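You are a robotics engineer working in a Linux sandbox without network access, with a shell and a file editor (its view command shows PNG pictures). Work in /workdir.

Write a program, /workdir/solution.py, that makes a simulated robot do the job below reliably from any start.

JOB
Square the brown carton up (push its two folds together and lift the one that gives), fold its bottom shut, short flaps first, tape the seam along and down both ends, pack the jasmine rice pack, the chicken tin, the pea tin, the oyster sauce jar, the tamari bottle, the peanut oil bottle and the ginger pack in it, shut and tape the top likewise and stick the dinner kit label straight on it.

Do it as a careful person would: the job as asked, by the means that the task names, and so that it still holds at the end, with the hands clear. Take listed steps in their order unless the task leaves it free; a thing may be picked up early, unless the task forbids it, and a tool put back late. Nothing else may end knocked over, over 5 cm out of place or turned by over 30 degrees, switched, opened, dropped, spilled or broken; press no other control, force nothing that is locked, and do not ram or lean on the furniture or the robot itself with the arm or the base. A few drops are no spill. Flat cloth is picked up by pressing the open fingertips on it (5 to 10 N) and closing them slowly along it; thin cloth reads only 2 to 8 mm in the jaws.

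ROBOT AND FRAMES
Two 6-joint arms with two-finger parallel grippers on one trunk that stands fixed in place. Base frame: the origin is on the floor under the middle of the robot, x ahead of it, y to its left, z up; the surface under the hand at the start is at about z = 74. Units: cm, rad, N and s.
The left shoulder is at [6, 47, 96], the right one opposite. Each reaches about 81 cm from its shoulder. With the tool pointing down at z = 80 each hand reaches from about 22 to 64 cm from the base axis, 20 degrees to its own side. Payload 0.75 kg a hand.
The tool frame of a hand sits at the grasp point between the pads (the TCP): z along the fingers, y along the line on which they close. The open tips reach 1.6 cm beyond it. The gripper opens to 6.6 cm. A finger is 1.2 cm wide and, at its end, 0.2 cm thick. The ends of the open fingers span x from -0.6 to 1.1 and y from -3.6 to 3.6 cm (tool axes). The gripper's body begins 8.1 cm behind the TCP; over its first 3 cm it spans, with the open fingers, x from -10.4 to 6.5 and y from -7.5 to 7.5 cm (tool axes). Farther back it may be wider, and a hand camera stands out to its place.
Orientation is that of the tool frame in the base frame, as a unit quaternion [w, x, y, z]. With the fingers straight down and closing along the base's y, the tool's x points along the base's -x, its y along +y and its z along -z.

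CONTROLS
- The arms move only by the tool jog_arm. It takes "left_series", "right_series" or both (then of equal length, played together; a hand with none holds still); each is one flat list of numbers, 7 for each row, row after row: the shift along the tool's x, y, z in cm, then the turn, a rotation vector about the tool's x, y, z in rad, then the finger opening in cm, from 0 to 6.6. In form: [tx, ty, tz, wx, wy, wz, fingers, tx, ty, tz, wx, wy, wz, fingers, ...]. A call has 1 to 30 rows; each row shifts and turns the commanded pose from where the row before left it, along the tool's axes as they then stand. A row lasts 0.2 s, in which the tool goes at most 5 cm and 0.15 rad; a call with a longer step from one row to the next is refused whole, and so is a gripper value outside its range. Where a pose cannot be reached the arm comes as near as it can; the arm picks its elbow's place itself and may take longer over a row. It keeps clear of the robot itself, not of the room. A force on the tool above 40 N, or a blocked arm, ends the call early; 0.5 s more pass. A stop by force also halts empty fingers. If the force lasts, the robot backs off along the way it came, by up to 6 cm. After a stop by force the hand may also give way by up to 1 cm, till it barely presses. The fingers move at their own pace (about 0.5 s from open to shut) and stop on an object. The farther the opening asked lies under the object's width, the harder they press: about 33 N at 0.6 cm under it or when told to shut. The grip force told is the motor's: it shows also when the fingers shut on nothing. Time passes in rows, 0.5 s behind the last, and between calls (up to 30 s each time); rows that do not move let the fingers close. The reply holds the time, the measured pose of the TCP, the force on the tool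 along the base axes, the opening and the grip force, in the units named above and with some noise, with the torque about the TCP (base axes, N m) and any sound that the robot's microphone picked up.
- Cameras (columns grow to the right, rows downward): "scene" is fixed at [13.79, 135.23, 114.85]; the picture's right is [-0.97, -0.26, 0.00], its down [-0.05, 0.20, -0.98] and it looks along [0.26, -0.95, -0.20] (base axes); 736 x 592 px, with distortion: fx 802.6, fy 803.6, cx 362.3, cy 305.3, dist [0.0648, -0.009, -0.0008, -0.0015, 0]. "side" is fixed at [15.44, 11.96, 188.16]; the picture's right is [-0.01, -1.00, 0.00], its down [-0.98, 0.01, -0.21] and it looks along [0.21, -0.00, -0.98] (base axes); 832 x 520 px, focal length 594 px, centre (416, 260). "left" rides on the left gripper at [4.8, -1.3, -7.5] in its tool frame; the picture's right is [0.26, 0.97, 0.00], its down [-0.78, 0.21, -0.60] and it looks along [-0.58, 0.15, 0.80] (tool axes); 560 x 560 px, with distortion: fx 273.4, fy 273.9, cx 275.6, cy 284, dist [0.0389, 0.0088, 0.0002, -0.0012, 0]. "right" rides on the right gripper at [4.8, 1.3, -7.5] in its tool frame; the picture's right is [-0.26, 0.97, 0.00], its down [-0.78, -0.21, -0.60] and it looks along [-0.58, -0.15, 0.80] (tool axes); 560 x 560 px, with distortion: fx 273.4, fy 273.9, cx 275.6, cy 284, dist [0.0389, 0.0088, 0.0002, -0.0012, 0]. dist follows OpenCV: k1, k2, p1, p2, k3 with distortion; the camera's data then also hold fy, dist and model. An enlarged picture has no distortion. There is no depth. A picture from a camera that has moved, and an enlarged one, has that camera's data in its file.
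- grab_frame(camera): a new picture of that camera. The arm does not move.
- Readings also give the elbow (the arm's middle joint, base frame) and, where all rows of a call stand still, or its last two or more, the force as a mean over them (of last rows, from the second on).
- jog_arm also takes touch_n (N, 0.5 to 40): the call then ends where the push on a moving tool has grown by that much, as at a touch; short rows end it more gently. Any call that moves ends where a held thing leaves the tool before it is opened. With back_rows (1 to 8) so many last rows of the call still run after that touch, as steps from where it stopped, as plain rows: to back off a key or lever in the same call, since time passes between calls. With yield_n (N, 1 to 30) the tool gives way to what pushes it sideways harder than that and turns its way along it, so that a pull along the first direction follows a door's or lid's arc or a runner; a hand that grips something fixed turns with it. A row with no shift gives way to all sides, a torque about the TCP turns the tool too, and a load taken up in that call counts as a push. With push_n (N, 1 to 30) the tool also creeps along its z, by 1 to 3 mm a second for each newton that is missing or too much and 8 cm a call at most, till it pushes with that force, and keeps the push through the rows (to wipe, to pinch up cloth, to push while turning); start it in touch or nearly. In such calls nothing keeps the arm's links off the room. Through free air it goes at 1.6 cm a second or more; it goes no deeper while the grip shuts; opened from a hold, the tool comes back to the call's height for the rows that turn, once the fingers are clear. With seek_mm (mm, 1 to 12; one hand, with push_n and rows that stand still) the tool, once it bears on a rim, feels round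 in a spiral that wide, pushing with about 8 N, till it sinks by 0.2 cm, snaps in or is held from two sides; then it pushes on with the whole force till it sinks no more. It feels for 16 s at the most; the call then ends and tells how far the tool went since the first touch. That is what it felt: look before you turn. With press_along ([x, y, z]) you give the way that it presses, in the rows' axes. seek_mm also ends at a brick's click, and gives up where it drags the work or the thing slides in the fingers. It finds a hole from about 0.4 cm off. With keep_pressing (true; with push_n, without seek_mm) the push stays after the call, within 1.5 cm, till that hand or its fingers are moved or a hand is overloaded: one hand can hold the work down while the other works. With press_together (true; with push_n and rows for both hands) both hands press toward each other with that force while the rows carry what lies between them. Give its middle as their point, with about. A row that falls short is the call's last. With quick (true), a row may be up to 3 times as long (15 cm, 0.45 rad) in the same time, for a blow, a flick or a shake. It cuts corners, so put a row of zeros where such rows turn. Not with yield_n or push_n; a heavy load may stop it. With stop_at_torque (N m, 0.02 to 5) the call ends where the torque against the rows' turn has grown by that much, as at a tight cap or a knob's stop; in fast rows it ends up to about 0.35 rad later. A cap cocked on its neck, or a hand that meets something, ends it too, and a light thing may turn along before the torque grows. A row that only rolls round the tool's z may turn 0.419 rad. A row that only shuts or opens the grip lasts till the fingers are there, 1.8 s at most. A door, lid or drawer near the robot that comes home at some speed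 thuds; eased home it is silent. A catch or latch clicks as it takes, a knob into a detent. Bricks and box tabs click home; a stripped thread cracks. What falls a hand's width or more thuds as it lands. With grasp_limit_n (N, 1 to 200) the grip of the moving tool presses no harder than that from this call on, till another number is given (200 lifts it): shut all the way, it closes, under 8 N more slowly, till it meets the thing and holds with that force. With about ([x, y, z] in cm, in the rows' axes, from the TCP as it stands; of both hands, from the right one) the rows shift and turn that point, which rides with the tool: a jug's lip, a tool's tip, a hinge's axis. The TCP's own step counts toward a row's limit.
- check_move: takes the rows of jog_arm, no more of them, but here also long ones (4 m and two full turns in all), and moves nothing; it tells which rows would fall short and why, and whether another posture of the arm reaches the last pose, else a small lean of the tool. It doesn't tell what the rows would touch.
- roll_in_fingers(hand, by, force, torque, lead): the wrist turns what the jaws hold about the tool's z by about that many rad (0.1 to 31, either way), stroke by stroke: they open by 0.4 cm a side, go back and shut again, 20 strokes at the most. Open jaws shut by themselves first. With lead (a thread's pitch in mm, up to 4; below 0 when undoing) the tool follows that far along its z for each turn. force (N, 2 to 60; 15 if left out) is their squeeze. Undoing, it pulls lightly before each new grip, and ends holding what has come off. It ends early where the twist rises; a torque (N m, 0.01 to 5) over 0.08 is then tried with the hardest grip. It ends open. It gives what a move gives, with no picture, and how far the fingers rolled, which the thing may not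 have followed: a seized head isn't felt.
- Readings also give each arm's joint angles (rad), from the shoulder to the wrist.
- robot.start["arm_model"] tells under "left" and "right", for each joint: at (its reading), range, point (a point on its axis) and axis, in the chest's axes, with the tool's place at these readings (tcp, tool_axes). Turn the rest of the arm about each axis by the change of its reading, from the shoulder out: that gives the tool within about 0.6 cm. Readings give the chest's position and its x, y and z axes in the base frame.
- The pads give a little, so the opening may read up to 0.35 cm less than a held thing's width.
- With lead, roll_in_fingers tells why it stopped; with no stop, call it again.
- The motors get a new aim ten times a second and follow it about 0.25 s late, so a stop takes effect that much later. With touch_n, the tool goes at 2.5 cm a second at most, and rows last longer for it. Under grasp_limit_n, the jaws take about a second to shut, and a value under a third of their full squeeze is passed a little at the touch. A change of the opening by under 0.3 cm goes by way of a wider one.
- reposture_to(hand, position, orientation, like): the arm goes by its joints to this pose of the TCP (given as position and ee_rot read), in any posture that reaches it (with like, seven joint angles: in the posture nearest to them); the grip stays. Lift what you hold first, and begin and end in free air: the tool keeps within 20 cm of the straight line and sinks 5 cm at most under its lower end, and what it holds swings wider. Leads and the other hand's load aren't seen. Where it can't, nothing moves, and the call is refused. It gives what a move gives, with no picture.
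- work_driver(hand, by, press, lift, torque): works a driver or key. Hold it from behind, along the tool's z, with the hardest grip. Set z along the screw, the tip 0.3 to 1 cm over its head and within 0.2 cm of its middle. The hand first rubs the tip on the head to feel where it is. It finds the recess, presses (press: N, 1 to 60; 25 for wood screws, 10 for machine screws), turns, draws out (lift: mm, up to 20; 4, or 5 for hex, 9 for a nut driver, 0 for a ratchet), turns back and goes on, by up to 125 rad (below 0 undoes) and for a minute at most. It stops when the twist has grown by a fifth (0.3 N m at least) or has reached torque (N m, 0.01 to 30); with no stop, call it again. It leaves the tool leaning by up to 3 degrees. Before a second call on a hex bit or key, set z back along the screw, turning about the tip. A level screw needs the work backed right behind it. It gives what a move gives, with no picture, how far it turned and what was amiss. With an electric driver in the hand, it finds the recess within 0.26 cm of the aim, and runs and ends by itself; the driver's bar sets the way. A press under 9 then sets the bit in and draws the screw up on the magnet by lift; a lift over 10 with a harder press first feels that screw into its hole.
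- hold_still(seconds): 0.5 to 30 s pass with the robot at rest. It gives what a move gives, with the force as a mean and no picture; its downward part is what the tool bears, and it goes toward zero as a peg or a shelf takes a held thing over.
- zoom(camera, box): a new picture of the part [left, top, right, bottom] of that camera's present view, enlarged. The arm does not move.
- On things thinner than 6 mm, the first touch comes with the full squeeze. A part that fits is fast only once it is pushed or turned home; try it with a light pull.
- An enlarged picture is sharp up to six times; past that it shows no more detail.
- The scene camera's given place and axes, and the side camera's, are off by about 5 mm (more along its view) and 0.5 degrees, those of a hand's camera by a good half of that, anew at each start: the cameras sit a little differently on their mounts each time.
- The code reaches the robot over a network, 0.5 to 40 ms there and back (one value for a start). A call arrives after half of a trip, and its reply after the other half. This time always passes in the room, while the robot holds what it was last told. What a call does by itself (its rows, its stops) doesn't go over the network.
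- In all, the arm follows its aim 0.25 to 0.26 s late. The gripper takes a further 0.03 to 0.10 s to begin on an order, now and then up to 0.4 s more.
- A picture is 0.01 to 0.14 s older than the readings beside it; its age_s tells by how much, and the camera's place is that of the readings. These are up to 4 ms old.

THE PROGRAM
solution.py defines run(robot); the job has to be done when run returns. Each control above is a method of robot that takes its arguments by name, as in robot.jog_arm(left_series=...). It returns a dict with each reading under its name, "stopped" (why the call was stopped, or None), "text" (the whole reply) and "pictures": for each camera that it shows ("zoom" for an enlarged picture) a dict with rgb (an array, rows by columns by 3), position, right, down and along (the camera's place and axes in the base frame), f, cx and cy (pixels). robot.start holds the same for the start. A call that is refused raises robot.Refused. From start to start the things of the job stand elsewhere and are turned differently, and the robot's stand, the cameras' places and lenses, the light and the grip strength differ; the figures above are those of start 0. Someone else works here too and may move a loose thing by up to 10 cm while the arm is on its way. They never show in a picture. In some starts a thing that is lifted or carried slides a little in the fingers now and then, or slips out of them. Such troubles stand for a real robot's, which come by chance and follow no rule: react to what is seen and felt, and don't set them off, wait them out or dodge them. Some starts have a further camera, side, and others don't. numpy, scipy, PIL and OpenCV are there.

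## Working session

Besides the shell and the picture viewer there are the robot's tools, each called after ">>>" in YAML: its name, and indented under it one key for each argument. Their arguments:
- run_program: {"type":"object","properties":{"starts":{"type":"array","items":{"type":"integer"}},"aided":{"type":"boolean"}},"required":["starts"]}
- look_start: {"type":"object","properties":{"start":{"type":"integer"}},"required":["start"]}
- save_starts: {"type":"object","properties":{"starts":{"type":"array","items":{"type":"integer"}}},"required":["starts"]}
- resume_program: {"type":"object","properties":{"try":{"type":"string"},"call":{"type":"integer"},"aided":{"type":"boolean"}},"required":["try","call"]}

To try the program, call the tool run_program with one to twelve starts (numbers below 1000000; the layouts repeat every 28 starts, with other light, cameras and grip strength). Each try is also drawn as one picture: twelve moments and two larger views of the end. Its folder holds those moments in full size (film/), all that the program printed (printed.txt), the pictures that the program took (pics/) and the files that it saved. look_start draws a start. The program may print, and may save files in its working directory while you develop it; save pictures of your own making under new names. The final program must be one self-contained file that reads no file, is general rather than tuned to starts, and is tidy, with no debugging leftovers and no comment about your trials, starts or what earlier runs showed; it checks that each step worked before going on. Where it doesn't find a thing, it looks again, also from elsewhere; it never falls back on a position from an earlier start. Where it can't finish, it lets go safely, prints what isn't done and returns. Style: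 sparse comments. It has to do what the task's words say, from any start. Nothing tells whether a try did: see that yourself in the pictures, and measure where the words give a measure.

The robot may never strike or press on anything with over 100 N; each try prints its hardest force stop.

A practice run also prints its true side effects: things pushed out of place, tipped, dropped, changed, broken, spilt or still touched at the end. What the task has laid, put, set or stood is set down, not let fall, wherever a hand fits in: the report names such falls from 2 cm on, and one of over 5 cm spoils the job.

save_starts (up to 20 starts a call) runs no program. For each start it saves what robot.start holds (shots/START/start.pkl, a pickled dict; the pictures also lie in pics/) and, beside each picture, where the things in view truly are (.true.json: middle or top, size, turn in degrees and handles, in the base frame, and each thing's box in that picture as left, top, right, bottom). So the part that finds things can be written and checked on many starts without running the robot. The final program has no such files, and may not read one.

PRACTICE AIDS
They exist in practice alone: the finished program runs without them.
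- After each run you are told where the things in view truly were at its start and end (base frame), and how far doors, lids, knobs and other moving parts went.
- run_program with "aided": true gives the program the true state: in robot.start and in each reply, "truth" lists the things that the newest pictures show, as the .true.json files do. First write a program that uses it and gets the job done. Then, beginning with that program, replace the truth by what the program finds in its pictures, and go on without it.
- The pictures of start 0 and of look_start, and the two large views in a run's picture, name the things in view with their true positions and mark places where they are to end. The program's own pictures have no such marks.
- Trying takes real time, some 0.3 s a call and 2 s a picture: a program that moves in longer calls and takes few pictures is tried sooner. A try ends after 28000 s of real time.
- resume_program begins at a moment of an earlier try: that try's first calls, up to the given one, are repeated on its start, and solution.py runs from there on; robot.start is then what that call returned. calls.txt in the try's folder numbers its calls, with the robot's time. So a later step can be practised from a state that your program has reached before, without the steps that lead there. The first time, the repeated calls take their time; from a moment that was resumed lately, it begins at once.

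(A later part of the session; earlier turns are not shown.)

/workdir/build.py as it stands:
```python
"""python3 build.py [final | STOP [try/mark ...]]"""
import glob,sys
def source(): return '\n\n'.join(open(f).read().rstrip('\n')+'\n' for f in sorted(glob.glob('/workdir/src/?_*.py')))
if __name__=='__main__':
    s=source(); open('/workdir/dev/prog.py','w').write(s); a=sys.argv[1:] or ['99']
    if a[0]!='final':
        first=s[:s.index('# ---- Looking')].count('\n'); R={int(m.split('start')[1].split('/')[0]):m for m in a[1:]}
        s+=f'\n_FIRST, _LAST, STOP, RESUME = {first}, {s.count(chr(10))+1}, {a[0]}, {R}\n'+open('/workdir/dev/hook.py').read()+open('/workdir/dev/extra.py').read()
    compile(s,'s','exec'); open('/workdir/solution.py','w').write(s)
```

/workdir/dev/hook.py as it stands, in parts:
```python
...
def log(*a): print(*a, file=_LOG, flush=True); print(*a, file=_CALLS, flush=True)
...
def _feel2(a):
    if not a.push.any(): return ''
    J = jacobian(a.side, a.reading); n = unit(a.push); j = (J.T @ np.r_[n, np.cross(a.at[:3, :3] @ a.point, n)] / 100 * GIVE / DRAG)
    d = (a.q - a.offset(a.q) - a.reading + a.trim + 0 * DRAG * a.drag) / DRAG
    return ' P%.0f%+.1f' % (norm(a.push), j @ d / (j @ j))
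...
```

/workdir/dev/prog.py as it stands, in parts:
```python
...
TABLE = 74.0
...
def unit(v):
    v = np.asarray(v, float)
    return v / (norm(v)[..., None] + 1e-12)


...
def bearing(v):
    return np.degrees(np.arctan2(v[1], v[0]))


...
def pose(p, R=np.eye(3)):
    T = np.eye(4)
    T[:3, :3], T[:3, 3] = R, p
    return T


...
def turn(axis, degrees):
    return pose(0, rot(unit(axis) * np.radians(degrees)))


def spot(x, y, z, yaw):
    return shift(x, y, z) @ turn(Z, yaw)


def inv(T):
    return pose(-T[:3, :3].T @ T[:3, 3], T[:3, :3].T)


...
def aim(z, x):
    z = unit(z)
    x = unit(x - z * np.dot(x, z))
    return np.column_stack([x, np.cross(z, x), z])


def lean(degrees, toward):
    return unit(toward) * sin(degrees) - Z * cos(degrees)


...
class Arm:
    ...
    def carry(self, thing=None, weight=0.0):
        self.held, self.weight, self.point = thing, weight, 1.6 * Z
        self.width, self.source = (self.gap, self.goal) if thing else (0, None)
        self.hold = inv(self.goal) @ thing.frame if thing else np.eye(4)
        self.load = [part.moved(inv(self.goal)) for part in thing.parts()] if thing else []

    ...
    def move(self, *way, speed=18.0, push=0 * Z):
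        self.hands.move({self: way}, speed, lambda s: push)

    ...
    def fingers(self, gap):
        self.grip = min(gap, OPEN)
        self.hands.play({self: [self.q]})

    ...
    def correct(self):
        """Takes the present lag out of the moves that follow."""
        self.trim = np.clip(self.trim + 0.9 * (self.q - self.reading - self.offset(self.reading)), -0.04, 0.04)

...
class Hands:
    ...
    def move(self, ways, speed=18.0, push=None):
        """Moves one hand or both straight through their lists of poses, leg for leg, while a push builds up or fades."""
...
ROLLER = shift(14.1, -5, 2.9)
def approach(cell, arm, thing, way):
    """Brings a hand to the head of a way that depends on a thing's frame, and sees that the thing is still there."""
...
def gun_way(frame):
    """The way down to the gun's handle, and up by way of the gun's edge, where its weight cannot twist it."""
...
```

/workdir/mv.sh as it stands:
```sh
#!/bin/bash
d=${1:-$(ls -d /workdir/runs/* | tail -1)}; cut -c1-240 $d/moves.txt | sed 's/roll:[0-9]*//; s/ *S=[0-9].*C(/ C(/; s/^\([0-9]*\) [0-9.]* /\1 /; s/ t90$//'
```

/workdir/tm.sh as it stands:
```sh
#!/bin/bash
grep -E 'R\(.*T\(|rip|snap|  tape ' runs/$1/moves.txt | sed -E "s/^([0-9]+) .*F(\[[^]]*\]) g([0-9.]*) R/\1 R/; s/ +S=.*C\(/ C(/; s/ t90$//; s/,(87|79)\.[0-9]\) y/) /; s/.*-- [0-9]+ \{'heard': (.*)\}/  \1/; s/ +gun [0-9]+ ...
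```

```bash
cd /workdir
cat > dev/extra.py <<'E'
def make_room(cell, needed):
    global GUN_GRASP
    arm = cell.right
    def say(tag):
        t = R.now.get('red tape gun'); G = arm.at @ arm.hold
        if not t: return 'none'
        v = (np.array(t['centre']) - t['handles'][0]) @ G[:3, :3]
        return '%s:%.0f/%.0f' % (tag, 100 * np.dot(R.last['right_wrist_torque'], G[:3, 2]), bearing(v) - bearing((9.35, 1.7)))
    for z, pivot, x in ((3, 0, -4.5), (1.9, 0, -4.5), (3.6, 0, -4.5), (2.2, 30, -4)):
        GUN_GRASP = pose((x, -1.7, z), aim(lean(pivot, X), X))
        try:
            way = approach(cell, arm, cell.gun, lambda f: gun_way(f)[:-1])
        except Trouble as e: log('skip', e); continue
        arm.grip = 4.5; arm.move(*way[1:3], speed=12); arm.correct(); arm.fingers(0); frame = cell.gun.frame = arm.goal @ inv(GUN_GRASP)
        arm.carry(cell.gun, 1.5); arm.move(*way[3:], speed=8); arm.weight = 3; arm.point = (arm.hold @ ROLLER)[:3, 3]
        log('grasp', z, pivot, arm.gap, R.last['right_grip_force'], 'tilt', R.now.get('red tape gun', {}).get('tilt'))
        up = way[-1] @ arm.hold @ ROLLER; back = -unit(up[:3, 0] * (1, 1, 0))
        def at(th, d, h): return pose(back * d + Z * (75.25 + h - up[2, 3])) @ up @ turn(Z, 40 - th) @ inv(arm.hold @ ROLLER)
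        try:
            for th, d in ((26, 3), (121, 20)):
                arm.move(at(th, d, 5), at(th, d, 2.5), speed=8); o = [say('free')]
                for f, h in ((3, .5), (5, 0), (7, -1), (8, -2.5), (0, 5)):
                    arm.move(at(th, d, h), speed=4, push=-f * Z); o.append(say(f) + _feel2(arm)[3:] + 'g%.2f' % arm.gap)
                log(th, *o)
        except Trouble as e: log('trouble', e)
        arm.move(way[-1], speed=8); arm.weight = 1.5; arm.move(*way[::-1][1:-3], speed=8); arm.carry(); cell.gun.frame = frame
        arm.grip = 4.5; arm.move(way[2], speed=1); arm.move(way[1], way[0]); log('back', R.now.get('red tape gun'))
        t = R.now['red tape gun']; cell.gun.frame = spot(*t['centre'][:2], TABLE, bearing(np.array(t['centre']) - t['handles'][0]) - bearing((9.35, 1.7)))
    raise Exception('stop')
E
python3 build.py
```

```text
(no output)
```

>>> run_program:
  starts: [16]
  aided: true

```text
start 16: the program ran to its end; ended at 259 s after 149 calls; force stops 0; side effects: none; picture: runs/071_start16/film.png
truly, at the start (base frame, cm): brown carton middle [30.1, -13.0, 74.2], turned -83.0 degrees; jasmine rice pack middle [61.4, -10.8, 78.4], turned -49.0 degrees; brown carton inside top [25.1, -13.6, 82.3], turned -83.0 degrees; chicken tin middle [33.2, 16.0, 77.0], turned 112.0 degrees; pea tin middle [55.3, 13.7, 77.7], turned -7.0 degrees; oyster sauce jar middle [46.9, 5.0, 77.3], turned 41.0 degrees; tamari bottle middle [42.9, 13.9, 78.5], turned 45.0 degrees; peanut oil bottle middle [30.8, 28.2, 78.0], turned -54.0 degrees; ginger pack middle [37.3, 5.4, 77.0], turned -71.0 degrees; dinner kit label middle [72.0, -46.7, 81.5], turned -88.0 degrees; brown carton left top flap middle [38.9, -8.9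, 74.8], turned to 0.0 degrees (shut 90.0, open 0.0); brown carton left wall middle [29.7, -10.0, 74.8], turned to 2.0 degrees (shut 90.0, open 0.0); brown carton front top flap middle [39.6, -11.9, 74.2], turned to 0.0 degrees (shut 90.0, open 0.0); brown carton back wall middle [31.9, -28.9, 75.1], turned to 178.0 degrees (shut 90.0, open 0.0); brown carton left bottom flap middle [20.5, -11.1, 74.8], turned to 0.0 degrees (shut 90.0, open 0.0); brown carton front bottom flap middle [20.5, -14.1, 74.2], turned to 0.0 degrees (shut 90.0, open 0.0)
truly, at the end (base frame, cm): brown carton middle [30.1, -13.0, 74.2], turned -83.0 degrees; jasmine rice pack middle [61.4, -10.8, 78.4], turned -49.0 degrees; brown carton inside top [25.1, -13.6, 82.3], turned -83.0 degrees; chicken tin middle [33.2, 16.0, 77.0], turned 112.0 degrees; pea tin middle [55.3, 13.7, 77.7], turned -7.0 degrees; oyster sauce jar middle [46.9, 5.0, 77.3], turned 41.0 degrees; tamari bottle middle [42.9, 13.9, 78.5], turned 45.0 degrees; peanut oil bottle middle [30.8, 28.2, 78.0], turned -54.0 degrees; ginger pack middle [37.3, 5.4, 77.0], turned -71.0 degrees; dinner kit label middle [72.0, -46.7, 81.5], turned -88.0 degrees; red tape gun middle [42.9, -52.7, 76.9], turned 7.0 degrees; knob bezel middle [36.7, 43.7, 74.4], turned -90.0 degrees; brown carton right top flap middle [41.4, -30.8, 74.5], turned to -0.0 degrees (shut 90.0, open 0.0); stove knob middle [44.7, 44.2, 75.4], turned -60.0 degrees; knob bezel middle [36.7, 51.7, 74.4], turned -90.0 degrees; brown carton right wall middle [32.3, -31.9, 74.5], turned to 2.0 degrees (shut 90.0, open 0.0)
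truly, parts that move: brown carton left top flap turns from 90 (shut) to 0 (open) degrees: 0 at the start, 0 to 0 on the way, 0 at the end; brown carton left wall turns from 90 (shut) to 0 (open) degrees: 2 at the start, 2 to 2 on the way, 2 at the end; brown carton front top flap turns from 90 (shut) to 0 (open) degrees: 0 at the start, 0 to 0 on the way, 0 at the end; brown carton back wall turns from 90 (shut) to 0 (open) degrees: 178 at the start, 178 to 178 on the way, 178 at the end; brown carton left bottom flap turns from 90 (shut) to 0 (open) degrees: 0 at the start, 0 to 0 on the way, 0 at the end; brown carton front bottom flap turns from 90 (shut) to 0 (open) degrees: 0 at the start, 0 to 0 on the way, 0 at the end; brown carton right wall turns from 90 (shut) to 0 (open) degrees: 2 at the start, 2 to 2 on the way, 2 at the end; brown carton right top flap turns from 90 (shut) to 0 (open) degrees: -0 at the start, -0 to -0 on the way, -0 at the end
```

```bash
cd /workdir; cut -c1-230 runs/071_start16/log.txt | tail -22
```

```text
# m1 call 73 t 119 real 283 find everything
  front 20.5 edge 34.0 jasm(-0.8,-0.1)-0 chic(-0.6,-0.3) pea (-0.3,-0.3) oyst(-0.6,-0.2) tama(-0.5,-0.3) pean(-0.5,-0.1) ging(-0.7,-0.3)-0 tape(-1.1,-0.2)0 labe(-1.0,0.0)0
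grasp 3 0 2.17 20.7 tilt 92
26 free:-42/-1 3:23/-0-0.0g2.17 5:50/4-0.8g2.22 7:59/9-1.6g2.37 8:77/15-2.3g2.55 0:-30/-0g2.18
trouble the right wrist is at its end
back {'name': 'red tape gun', 'centre': [42.1, -51.8, 76.9], 'size': [30.7, 12.5, 5.8], 'yaw': 14.0, 'tilt': 0, 'foot_top_z': [74.0, 79.8], 'handles': [[33.4, -55.7, 76.9]]}
  sight 93 q0.82 moved 1.1 tape(-1.1,-0.2)-0
grasp 1.9 0 2.06 20.9 tilt 87
26 free:-41/-1 3:12/-1+0.3g2.06 5:56/2+0.0g2.10 7:70/8-0.9g2.28 8:76/14-2.0g2.48 0:-35/0g1.97
trouble the right wrist is at its end
back {'name': 'red tape gun', 'centre': [42.7, -52.2, 76.9], 'size': [30.7, 12.5, 5.8], 'yaw': 12.0, 'tilt': 0, 'foot_top_z': [74.0, 79.8], 'handles': [[33.9, -55.9, 76.9]]}
  sight 110 q0.81 moved 1.2 tape(-1.1,-0.2)-0
grasp 3.6 0 2.2 20.7 tilt 91
26 free:-38/-2 3:13/-0-0.8g2.16 5:54/3-0.6g2.26 7:63/9-2.4g2.39 8:81/15-2.4g2.55 0:-30/-0g2.18
trouble the right wrist is at its end
back {'name': 'red tape gun', 'centre': [42.7, -52.5, 76.9], 'size': [30.7, 12.5, 5.8], 'yaw': 11.0, 'tilt': 0, 'foot_top_z': [74.0, 79.8], 'handles': [[33.8, -56.0, 76.9]]}
  sight 128 q0.80 moved 1.1 tape(-1.0,-0.1)-0
grasp 2.2 30 2.15 21.2 tilt 91
26 free:-45/-0 3:1/0-0.3g2.15 5:52/3-0.6g2.25 7:76/10-1.6g2.48 8:88/16-1.8g2.71 0:-19/0g2.18
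121 free:-6/0 3:-63/-1-0.2g2.19 5:-77/-5-1.1g2.30 7:-77/-9-1.8g2.42 8:-107/-11+0.1g2.52 0:23/1g2.19
back {'name': 'red tape gun', 'centre': [42.9, -52.7, 76.9], 'size': [30.7, 12.5, 5.8], 'yaw': 7.0, 'tilt': 0, 'foot_top_z': [74.0, 79.8], 'handles': [[33.8, -55.6, 76.9]]}
FAIL 1 make room Exception('stop') [('attempt', 1724), ('<lambda>', 1688)]
```

```bash
cd /workdir; ./mv.sh runs/070_start7 | awk '$1>=162 && $1<=166 || $1>=327 && $1<=335' | cut -c1-200; grep -h -E 'turn_over' runs/060_start3/moves.txt | sed 's/ *S=[0-9].*C(/ C(/' | cut -c1-200;  grep -h -E 'slide_to_bed:127[12]' runs/070_*/moves.txt | sed 's/.*| l .*\(F\[.*\]\).* P\(.*\) | r \(.*\) g.* P\([^ ]*\) .*/\1 \2 \3 \4/' | cut -c1-200
```

```text
163 slide_to_bed:1270 | l (31.3,-6.5,79.7) e(-0.1,-0.2,0.3) F[-7, 12, 2] g0.0 C(31.4,-13.7,74.2) y-82 t0
164 slide_to_bed:1270 | r (35.2,-35.2,79.5) e(-0.1,0.1,-0.3) F[2, 1, 4] g0.01 C(31.4,-13.7,74.2) y-82 t0
165 slide_to_bed:1271 | l (31.3,-6.4,77.0) e(-0.2,-0.1,0.6) F[-9, 18, 17] g0.0 P3-2.5 | r (34.9,-35.4,76.9) e(-0.5,-0.2,0.1) F[-8, -4, 31] g0.01 P3-5.7 C(31.4,-13.7,74.4) y-82 t1
166 slide_to_bed:1272 | l (33.7,-4.4,77.4) e(0.0,0.0,0.0) F[-3, 11, 2] g0.0 | r (37.4,-33.4,76.7) e(0.0,0.0,0.0) F[7, 4, 4] g0.01 C(33.8,-11.7,74.6) y-81 t2
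327 turn_over:1434 | l (44.2,6.2,91.8) e(-0.5,-0.4,-0.1) F[-10, 5, -1] g6.61 C(43.1,1.3,87.6) y160
328 turn_over:1434 | r (35.1,-19.3,91.7) e(-0.3,-0.1,-0.1) F[3, 0, 2] g6.58 C(43.1,1.3,87.6) y160
329 turn_over:1436 | l (43.6,4.4,85.6) e(-0.5,-0.4,-0.2) F[2, 0, 3] g6.61 | r (35.9,-17.5,85.6) e(-0.3,-0.1,-0.2) F[-5, -5, 2] g6.58 C(43.1,1.3,87.6) y160
330 turn_over:1436 | l (44.1,2.8,85.8) e(1.1,0.9,-0.1) F[-11, 26, 8] g6.61 | r (37.5,-15.5,85.5) e(0.3,-1.0,-0.3) F[-13, -23, 11] g6.58 C(44.0,1.3,87.6) y159
331 turn_over:1436 | l (43.9,3.0,93.2) e(0.8,1.0,-1.5) F[1, 11, -7] g6.61 | r (37.3,-15.5,94.0) e(0.2,-1.0,-0.7) F[-3, -10, -4] g6.58 C(43.9,1.5,95.3) y160 t87
333 turn_over:1436 | l (43.9,8.4,94.1) e(1.1,1.1,-0.4) F[-8, 16, 0] g6.61 | r (35.0,-10.1,93.2) e(-0.1,-0.8,-1.3) F[-3, -12, -5] g6.58 C(43.5,6.7,90.1) y-24 t94
334 turn_over:1436 | l (44.0,8.5,83.9) e(0.0,0.0,0.0) F[-2, 3, 1] g6.61 | r (35.1,-9.9,84.0) e(0.0,0.0,0.0) F[0, 0, 1] g6.58 C(43.5,6.7,79.7) y-24
266 468.2 turn_over:1382 | l (46.2,4.7,92.2) e(-0.0,0.0,0.3) F[-10, 6, 0] g6.63 C(43.5,-0.6,87.6) y151 t90
267 473.0 turn_over:1382 | r (32.9,-19.2,91.5) e(-0.2,0.2,-0.4) F[1, -1, 3] g6.57 C(43.5,-0.6,87.6) y151 t90
268 473.9 turn_over:1384 | l (45.1,2.9,86.0) e(-0.2,0.0,0.1) F[2, 0, 3] g6.63 | r (33.8,-17.7,85.6) e(-0.3,0.0,-0.3) F[-5, -5, 3] g6.57 C(43.5,-0.6,87.6) y151 t90
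269 475.3 turn_over:1384 | l (44.9,1.4,86.0) e(1.1,1.1,0.1) F[-8, 19, 5] g6.63 | r (35.3,-15.3,85.5) e(-0.2,-0.2,-0.3) F[-13, -18, 9] g6.57 C(44.2,-0.3,87.6) y150 t90
270 477.0 turn_over:1384 | l (45.1,1.6,93.6) e(1.2,1.3,-1.2) F[4, 8, -5] g6.63 | r (35.4,-15.4,93.8) e(-0.1,-0.2,-0.9) F[-5, -7, -5] g6.57 C(44.3,-0.1,95.4) y151 t87
272 486.0 turn_over:1384 | l (43.7,8.5,94.3) e(0.9,1.3,-0.3) F[-7, 15, -1] g6.63 | r (35.2,-9.9,93.2) e(0.1,-0.6,-1.3) F[-2, -13, -6] g6.53 C(43.2,6.5,90.4) y-26 t95
273 488.5 turn_over:1384 | l (43.7,8.7,83.6) e(0.8,1.5,-0.1) F[4, 14, 10] g6.63 | r (34.9,-9.4,83.5) e(-0.3,-0.2,-0.2) F[-14, -21, 13] g6.58 C(43.2,6.4,79.7) y-26 t90
274 489.9 turn_over:1384 | l (44.0,10.5,83.5) e(-0.3,0.1,-0.2) F[2, -1, 0] g6.63 | r (33.4,-12.3,83.2) e(-0.3,0.1,-0.5) F[6, 7, -5] g6.57 C(42.9,6.2,79.7) y-25 t90
275 491.0 turn_over:1384 | l (45.2,12.7,91.2) e(-0.2,0.1,-0.5) F[1, 0, -5] g6.63 | r (32.4,-14.6,91.2) e(-0.2,0.1,-0.5) F[7, 6, -2] g6.57 C(42.9,6.2,79.7) y-25 t90
276 495.7 turn_over:1386 | r (33.7,-41.6,107.7) e(-0.2,0.4,0.1) F[1, 0, -6] g6.57 C(42.9,6.2,79.7) y-25 t90
277 499.6 turn_over:1387 measure:1002 look:906 | l (30.3,0.7,105.7) e(-0.2,-0.1,0.3) F[-3, 7, -2] g6.63 C(42.9,6.2,79.7) y-25 t90
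F[-1, 2, 17] 3-1.0 (33.3,-35.2,76.9) e(-0.6,-0.3,0.0) F[-6, -5, 29] 3-7.2
F[-10, 5, 8] 4-0.4 (47.7,-20.5,76.7) e(-0.2,-0.4,-0.1) F[-10, -8, 13] 4-4.8
F[1, 1, 14] 3-1.8 (40.7,-13.6,76.6) e(-0.3,-0.1,-0.2) F[3, 2, 3] 3-1.7
F[6, -9, 5] 4+0.4 (42.0,-4.8,76.5) e(-0.0,-0.7,-0.3) F[-9, -13, 10] 4-4.0
F[-2, 3, 14] 3-2.6 (42.5,-25.1,76.9) e(-0.4,-0.3,0.0) F[-4, -4, 20] 3-3.3
F[4, -8, 6] 4+0.2 (42.2,-6.8,76.8) e(0.3,-0.8,-0.1) F[-7, -14, 14] 4+0.5
F[-2, 3, 10] 3-0.1 (41.4,-22.5,76.9) e(-0.0,-0.2,0.1) F[-2, -1, 16] 3-0.7
F[7, -9, 4] 4-0.3 (42.2,-9.6,76.9) e(0.3,-0.6,0.1) F[-7, -11, 13] 4-0.3
F[-9, 18, 17] 3-2.5 (34.9,-35.4,76.9) e(-0.5,-0.2,0.1) F[-8, -4, 31] 3-5.7
166 222.1 slide_to_bed:1272 | l (33.7,-4.4,77.4) e(0.0,0.0,0.0) F[-3, 11, 2] g0.0 | r (37.4,-33.4,76.7) e(0.0,0.0,0.0) F[7, 4, 4] g0.01  S=2 C(33.8,-11.7,74.6) y-81 t2
F[-3, 8, 19] 3-2.0 (35.6,-33.6,77.0) e(-0.8,-0.5,0.2) F[-8, -6, 32] 3-6.3
F[-2, -3, 9] 4-0.5 (46.0,-21.8,77.0) e(-0.3,-0.8,0.2) F[-11, -11, 18] 4-3.0
F[-3, 3, 14] 3-3.0 (41.8,-19.8,76.9) e(0.0,-0.0,0.0) F[-1, -2, 14] 3-3.4
F[6, -9, 5] 4-1.0 (42.3,-10.6,76.9) e(0.3,-0.6,0.0) F[-8, -12, 13] 4-4.3
```

```bash
cd /workdir; : > dev/extra.py; wc -l src/*.py; cat src/c_motion.py
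```

```text
  173 src/a_kin.py
  208 src/b_shapes.py
  240 src/c_motion.py
  238 src/d_vision.py
  178 src/e_cell.py
  121 src/f_groceries.py
  325 src/g_carton.py
  184 src/h_tape.py
   52 src/i_run.py
 1719 total
# ---- Motion ----

# How far each joint yields to the arm's weight, to its friction and to a load.
DROOP = vec(0, 2.7, 2, 5, 4, 0) / 1000
DRAG = vec(4, 16, 10, 5, 6, 5) / 1000
GIVE = vec(5, 8, 6, 40, 40, 55) / 1000
RAISE = vec(0, -1, 0, 0, 0, 0)


class Arm:
    def __init__(self, hands, side):
        self.hands, self.side, self.sign = hands, side, 1 if side == 'left' else -1
        self.errors, self.grip = np.zeros(18), OPEN
        self.carry()
        self.read(hands.robot.start)
        self.resync()
        self.home = self.solve(tip((34, 42 * self.sign, 106), lean(15, X), -X))

    def read(self, reply):
        s = -self.sign
        self.reading = np.delete(reply[self.side + '_joint angles'], 2) * (s, 1, 1, s, 1, s)
        self.gap = reply[self.side + '_finger_gap']

    def carry(self, thing=None, weight=0.0):
        self.held, self.weight, self.point = thing, weight, 1.6 * Z
        self.width, self.source = (self.gap, self.goal) if thing else (0, None)
        self.hold = inv(self.goal) @ thing.frame if thing else np.eye(4)
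        self.load = [part.moved(inv(self.goal)) for part in thing.parts()] if thing else []

    def offset(self, q, errors=None):
        """How far the joints truly are from their readings."""
        errors = self.errors if errors is None else errors
        return np.radians(errors[:6] + errors[6:12] * weight_torques(self.side, q))

    def support(self, q):
        """What the command needs on top of a posture to bear the arm and its load, and to push with its point."""
        R, up = chain(self.side, q)[0][:3, :3], Z * self.weight
        torque = np.cross(R @ self.point, self.force) + (np.cross(R @ self.load[0].frame[:3, 3], up) if self.load else 0)
        return GIVE * (jacobian(self.side, q).T @ np.r_[up + self.force, torque]) / 100 - DROOP * weight_torques(self.side, q)

    def resync(self):
        self.force, self.push = np.zeros((2, 3))
        self.sent = chain(self.side, self.reading + self.support(self.reading))[0]
        self.q = self.reading + self.offset(self.reading)
        self.drag, self.trim = np.zeros((2, 6))

    @property
    def goal(self):
        return chain(self.side, self.q)[0]

    @property
    def at(self):
        return chain(self.side, self.reading + self.offset(self.reading))[0]

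    @property
    def lag(self):
        return self.at[:3, 3] - self.goal[:3, 3]

    def parts(self, q):
        T = chain(self.side, q)[0]
        return arm_parts(self.side, q, max(self.gap, self.grip)) + [part.moved(T) for part in self.load]

    def solve(self, T, like=np.zeros(6)):
        options = [q for q in postures(self.side, T) if ease(q - self.offset(q)) > 0]
        require(options, f'the {self.side} hand cannot reach {T[:3, 3].round()}')
        return min(options, key=lambda q: np.abs(q - like).sum())

    def within_reach(self, T):
        outward = unit((apply(T, -HAND * Z) - SHOULDER[self.side]) * (1, 1, 0))
        return pose(-1.2 * max(0, stretch(self.side, T) - 59) * outward) @ T

    def room(self, way, q):
        """How near the joints come to their ends along a list of poses, begun in a posture."""
        least = ease(q - self.offset(q))
        for A, B in zip(way, way[1:]):
            count = int(max(np.array(apart(A, B)) / (4, 0.2))) + 1
            for t in np.arange(1, count + 1) / count:
                before, q = q, min(postures(self.side, blend(A, B, t)), key=lambda p: np.abs(p - q).sum(), default=None)
                if q is None or np.abs(q - before).max() > 0.8:
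                    return -1
                least = min(least, ease(q - self.offset(q)))
        return least

    def entry(self, way):
        """The room along a list of poses and the posture to begin it in."""
        rated = [(self.room(way, q), q) for q in postures(self.side, way[0])]
        return max(rated, key=lambda r: min(r[0], 0.3) - np.abs(r[1] - self.q).sum() / 100, default=(-1, None))

    def row(self, q, remaining):
        self.force = self.force + (self.push - self.force) / (remaining if self.push.any() else min(2, remaining))
        self.drag = np.clip(self.drag + (q - self.q) / 0.008, -1, 1)
        self.trim = self.trim * np.exp(-norm(q - self.q) / 0.5)
        self.q = q
        step = inv(self.sent) @ chain(self.side, q - self.offset(q) + self.support(q) + DRAG * self.drag + self.trim)[0]
        slide, spin = step[:3, 3], rotvec(step[:3, :3])
        slide, spin = slide / max(1, norm(slide) / 4.99), spin / max(1, norm(spin) / 0.149)
        self.sent = self.sent @ pose(slide, rot(spin))
        return [float(v) for v in (*slide, *spin, self.grip)]

    def move(self, *way, speed=18.0, push=0 * Z):
        self.hands.move({self: way}, speed, lambda s: push)

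    def slide(self, *offset, **options):
        self.move(shift(*offset) @ self.goal, **options)

    def back(self, distance, **options):
        self.move(self.goal @ shift(0, 0, -distance), **options)

    def fingers(self, gap):
        self.grip = min(gap, OPEN)
        self.hands.play({self: [self.q]})

    def clasp(self, width, name):
        self.fingers(0)
        require(max(0.1, width - 0.7) < self.gap < width + 0.6, f'the fingers missed the {name}')

    def correct(self):
        """Takes the present lag out of the moves that follow."""
        self.trim = np.clip(self.trim + 0.9 * (self.q - self.reading - self.offset(self.reading)), -0.04, 0.04)

    def track(self, corners):
        """The rows of a way by the joints; while the wrist passes through straight, no other joint moves."""
        rows = []
        for a, b in zip(corners, corners[1:]):
            if a[4] * b[4] < 0 and (a != b).sum() > 1:
                straight = a + (b - a) * a[4] / (a[4] - b[4])
                rows += self.track([a, *[straight + np.clip(q, -0.3, 0.3) * np.eye(6)[4] for q in (a, b)], b])
                continue
            way = [chain(self.side, q)[0] for q in np.linspace(a, b, 9)]
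            count = max(np.abs(b - a).max() / 0.2, 8 * (np.array([apart(*pair) for pair in zip(way, way[1:])]) / (4.2, 0.13)).max())
            rows += list(np.linspace(a, b, int(count) + 2)[1:])
        return rows

    def detours(self, end):
        middle = (self.q + end) / 2
        yield []
        for height in (0.12, 0.25, 0.45):
            yield [middle + height * RAISE]
            yield [self.q + height * RAISE, end + height * RAISE]
        for height in (0, 0.2, 0.4):
            yield [self.q + height * RAISE, self.home, end + height * RAISE]
        rng = np.random.default_rng(0)
        for _ in range(150):
            yield [q + RAISE * rng.uniform(0, 0.3) + rng.normal(0, spread, 6) * (0.5, 0.3, 0.5, 1, 1, 1)
                   for q, spread in ((self.q, 0.15), (middle, 0.6), (end, 0.15))]

    def travel(self, end):
        """Goes to a posture round what is in the way; the berth narrows only toward the two ends."""
        obstacles = self.hands.obstacles(self)
        first, last = (clearances(self.parts(q), obstacles) for q in (self.q, end))
        widest = np.where(np.minimum(first, last) < -1, np.minimum(first, last), 3)
        best, chosen = -1.5, None
        for vias in self.detours(end):
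            if any(ease(q) < min(0.1, ease(self.q), ease(end)) for q in vias):
                continue
            track = self.track([self.q, *vias, end])
            spare = 0
            for k, q in enumerate(track):
                berth = np.minimum(widest, np.minimum(first + 0.7 * k, last + 0.7 * (len(track) - k - 2)))
                spare = min(spare, (clearances(self.parts(q), obstacles) - berth).min())
                if spare <= best:
                    break
            else:
                best, chosen = spare, track
                if best > -0.1:
                    break
        require(chosen, f'the {self.side} hand finds no free way')
        self.push = 0 * Z
        self.hands.play({self: chosen})

    def reach(self, *way):
        """Travels to the first of some poses, in a posture from which the rest can be followed."""
        room, q = self.entry(way)
        require(room > 0, f'the {self.side} hand cannot work at {way[-1][:3, 3].round()}')
        self.travel(q)

    def park(self):
        self.grip = self.grip if self.held else OPEN
        if np.abs(self.q - self.home).max() > 0.01:
            self.travel(self.home)


class Hands:
    def __init__(self, robot):
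        self.robot, self.heard = robot, ''
        self.left, self.right = self.arms = [Arm(self, side) for side in SIDES]

    def other(self, arm):
        return self.arms[arm is self.left]

    def obstacles(self, arm):
        return FURNITURE + self.other(arm).parts(self.other(arm).q)

    def note(self, reply):
        self.heard += str(reply.get('heard', ''))
        for arm in self.arms:
            arm.read(reply)
        return reply['stopped'] or next((key for key in reply if 'out of reach' in key), None)

    def wait(self, seconds):
        self.note(self.robot.hold_still(seconds=seconds))

    def play(self, tracks):
        """Sends joint tracks of equal length."""
        count = len(next(iter(tracks.values())))
        for first in range(0, count, 30):
            rows = range(first, min(first + 30, count))
            series = {arm.side + '_series': [v for k in rows for v in arm.row(track[k], count - k)] for arm, track in tracks.items()}
            stop = self.note(self.robot.jog_arm(**series))
            for arm in tracks:
                if stop:
                    arm.resync()
                elif np.abs(arm.q - arm.reading).max() > 1.5:
                    arm.q = arm.solve(arm.goal, arm.reading)
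                if arm.held and arm.gap < arm.width / 3:
                    arm.held.frame, stop = arm.source @ arm.hold, 'something slipped out of the fingers'
                    arm.carry()
                elif arm.held:
                    arm.held.frame = arm.goal @ arm.hold
            require(not stop, stop)

    def move(self, ways, speed=18.0, push=None):
        """Moves one hand or both straight through their lists of poses, leg for leg, while a push builds up or fades."""
        for arm in ways:
            arm.push = push(arm.sign) if push else 0 * Z
        legs = max(len(way) for way in ways.values())
        ways = {arm: [arm.goal, *way] + [way[-1]] * (legs - len(way)) for arm, way in ways.items()}
        pace = vec(0.2 * speed, min(0.12, 0.02 * speed))
        clock = np.cumsum([0] + [1e-3 + max((apart(*way[k:k + 2]) / pace).max() for way in ways.values()) for k in range(legs)])
        rows = int(max(clock[-1], *[norm(arm.push - arm.force) / 4 for arm in ways])) + 1
        moments = np.interp(np.linspace(0, clock[-1], rows + 1)[1:], clock, np.arange(legs + 1)) - 1e-9
        tracks = {arm: [arm.q] for arm in ways}
        for (arm, way), s in itertools.product(ways.items(), moments):
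            tracks[arm].append(arm.solve(blend(way[int(s)], way[int(s) + 1], s % 1), tracks[arm][-1]))
            require(np.abs(tracks[arm][-1] - tracks[arm][-2]).max() < 2, f'the {arm.side} wrist is at its end')
        self.play({arm: track[1:] for arm, track in tracks.items()})

    def both(self, way, speed=18.0, push=None):
        """Moves each hand through the poses that a function gives for its side, 1 or -1."""
        self.move({arm: way(arm.sign) for arm in self.arms}, speed, push)
```

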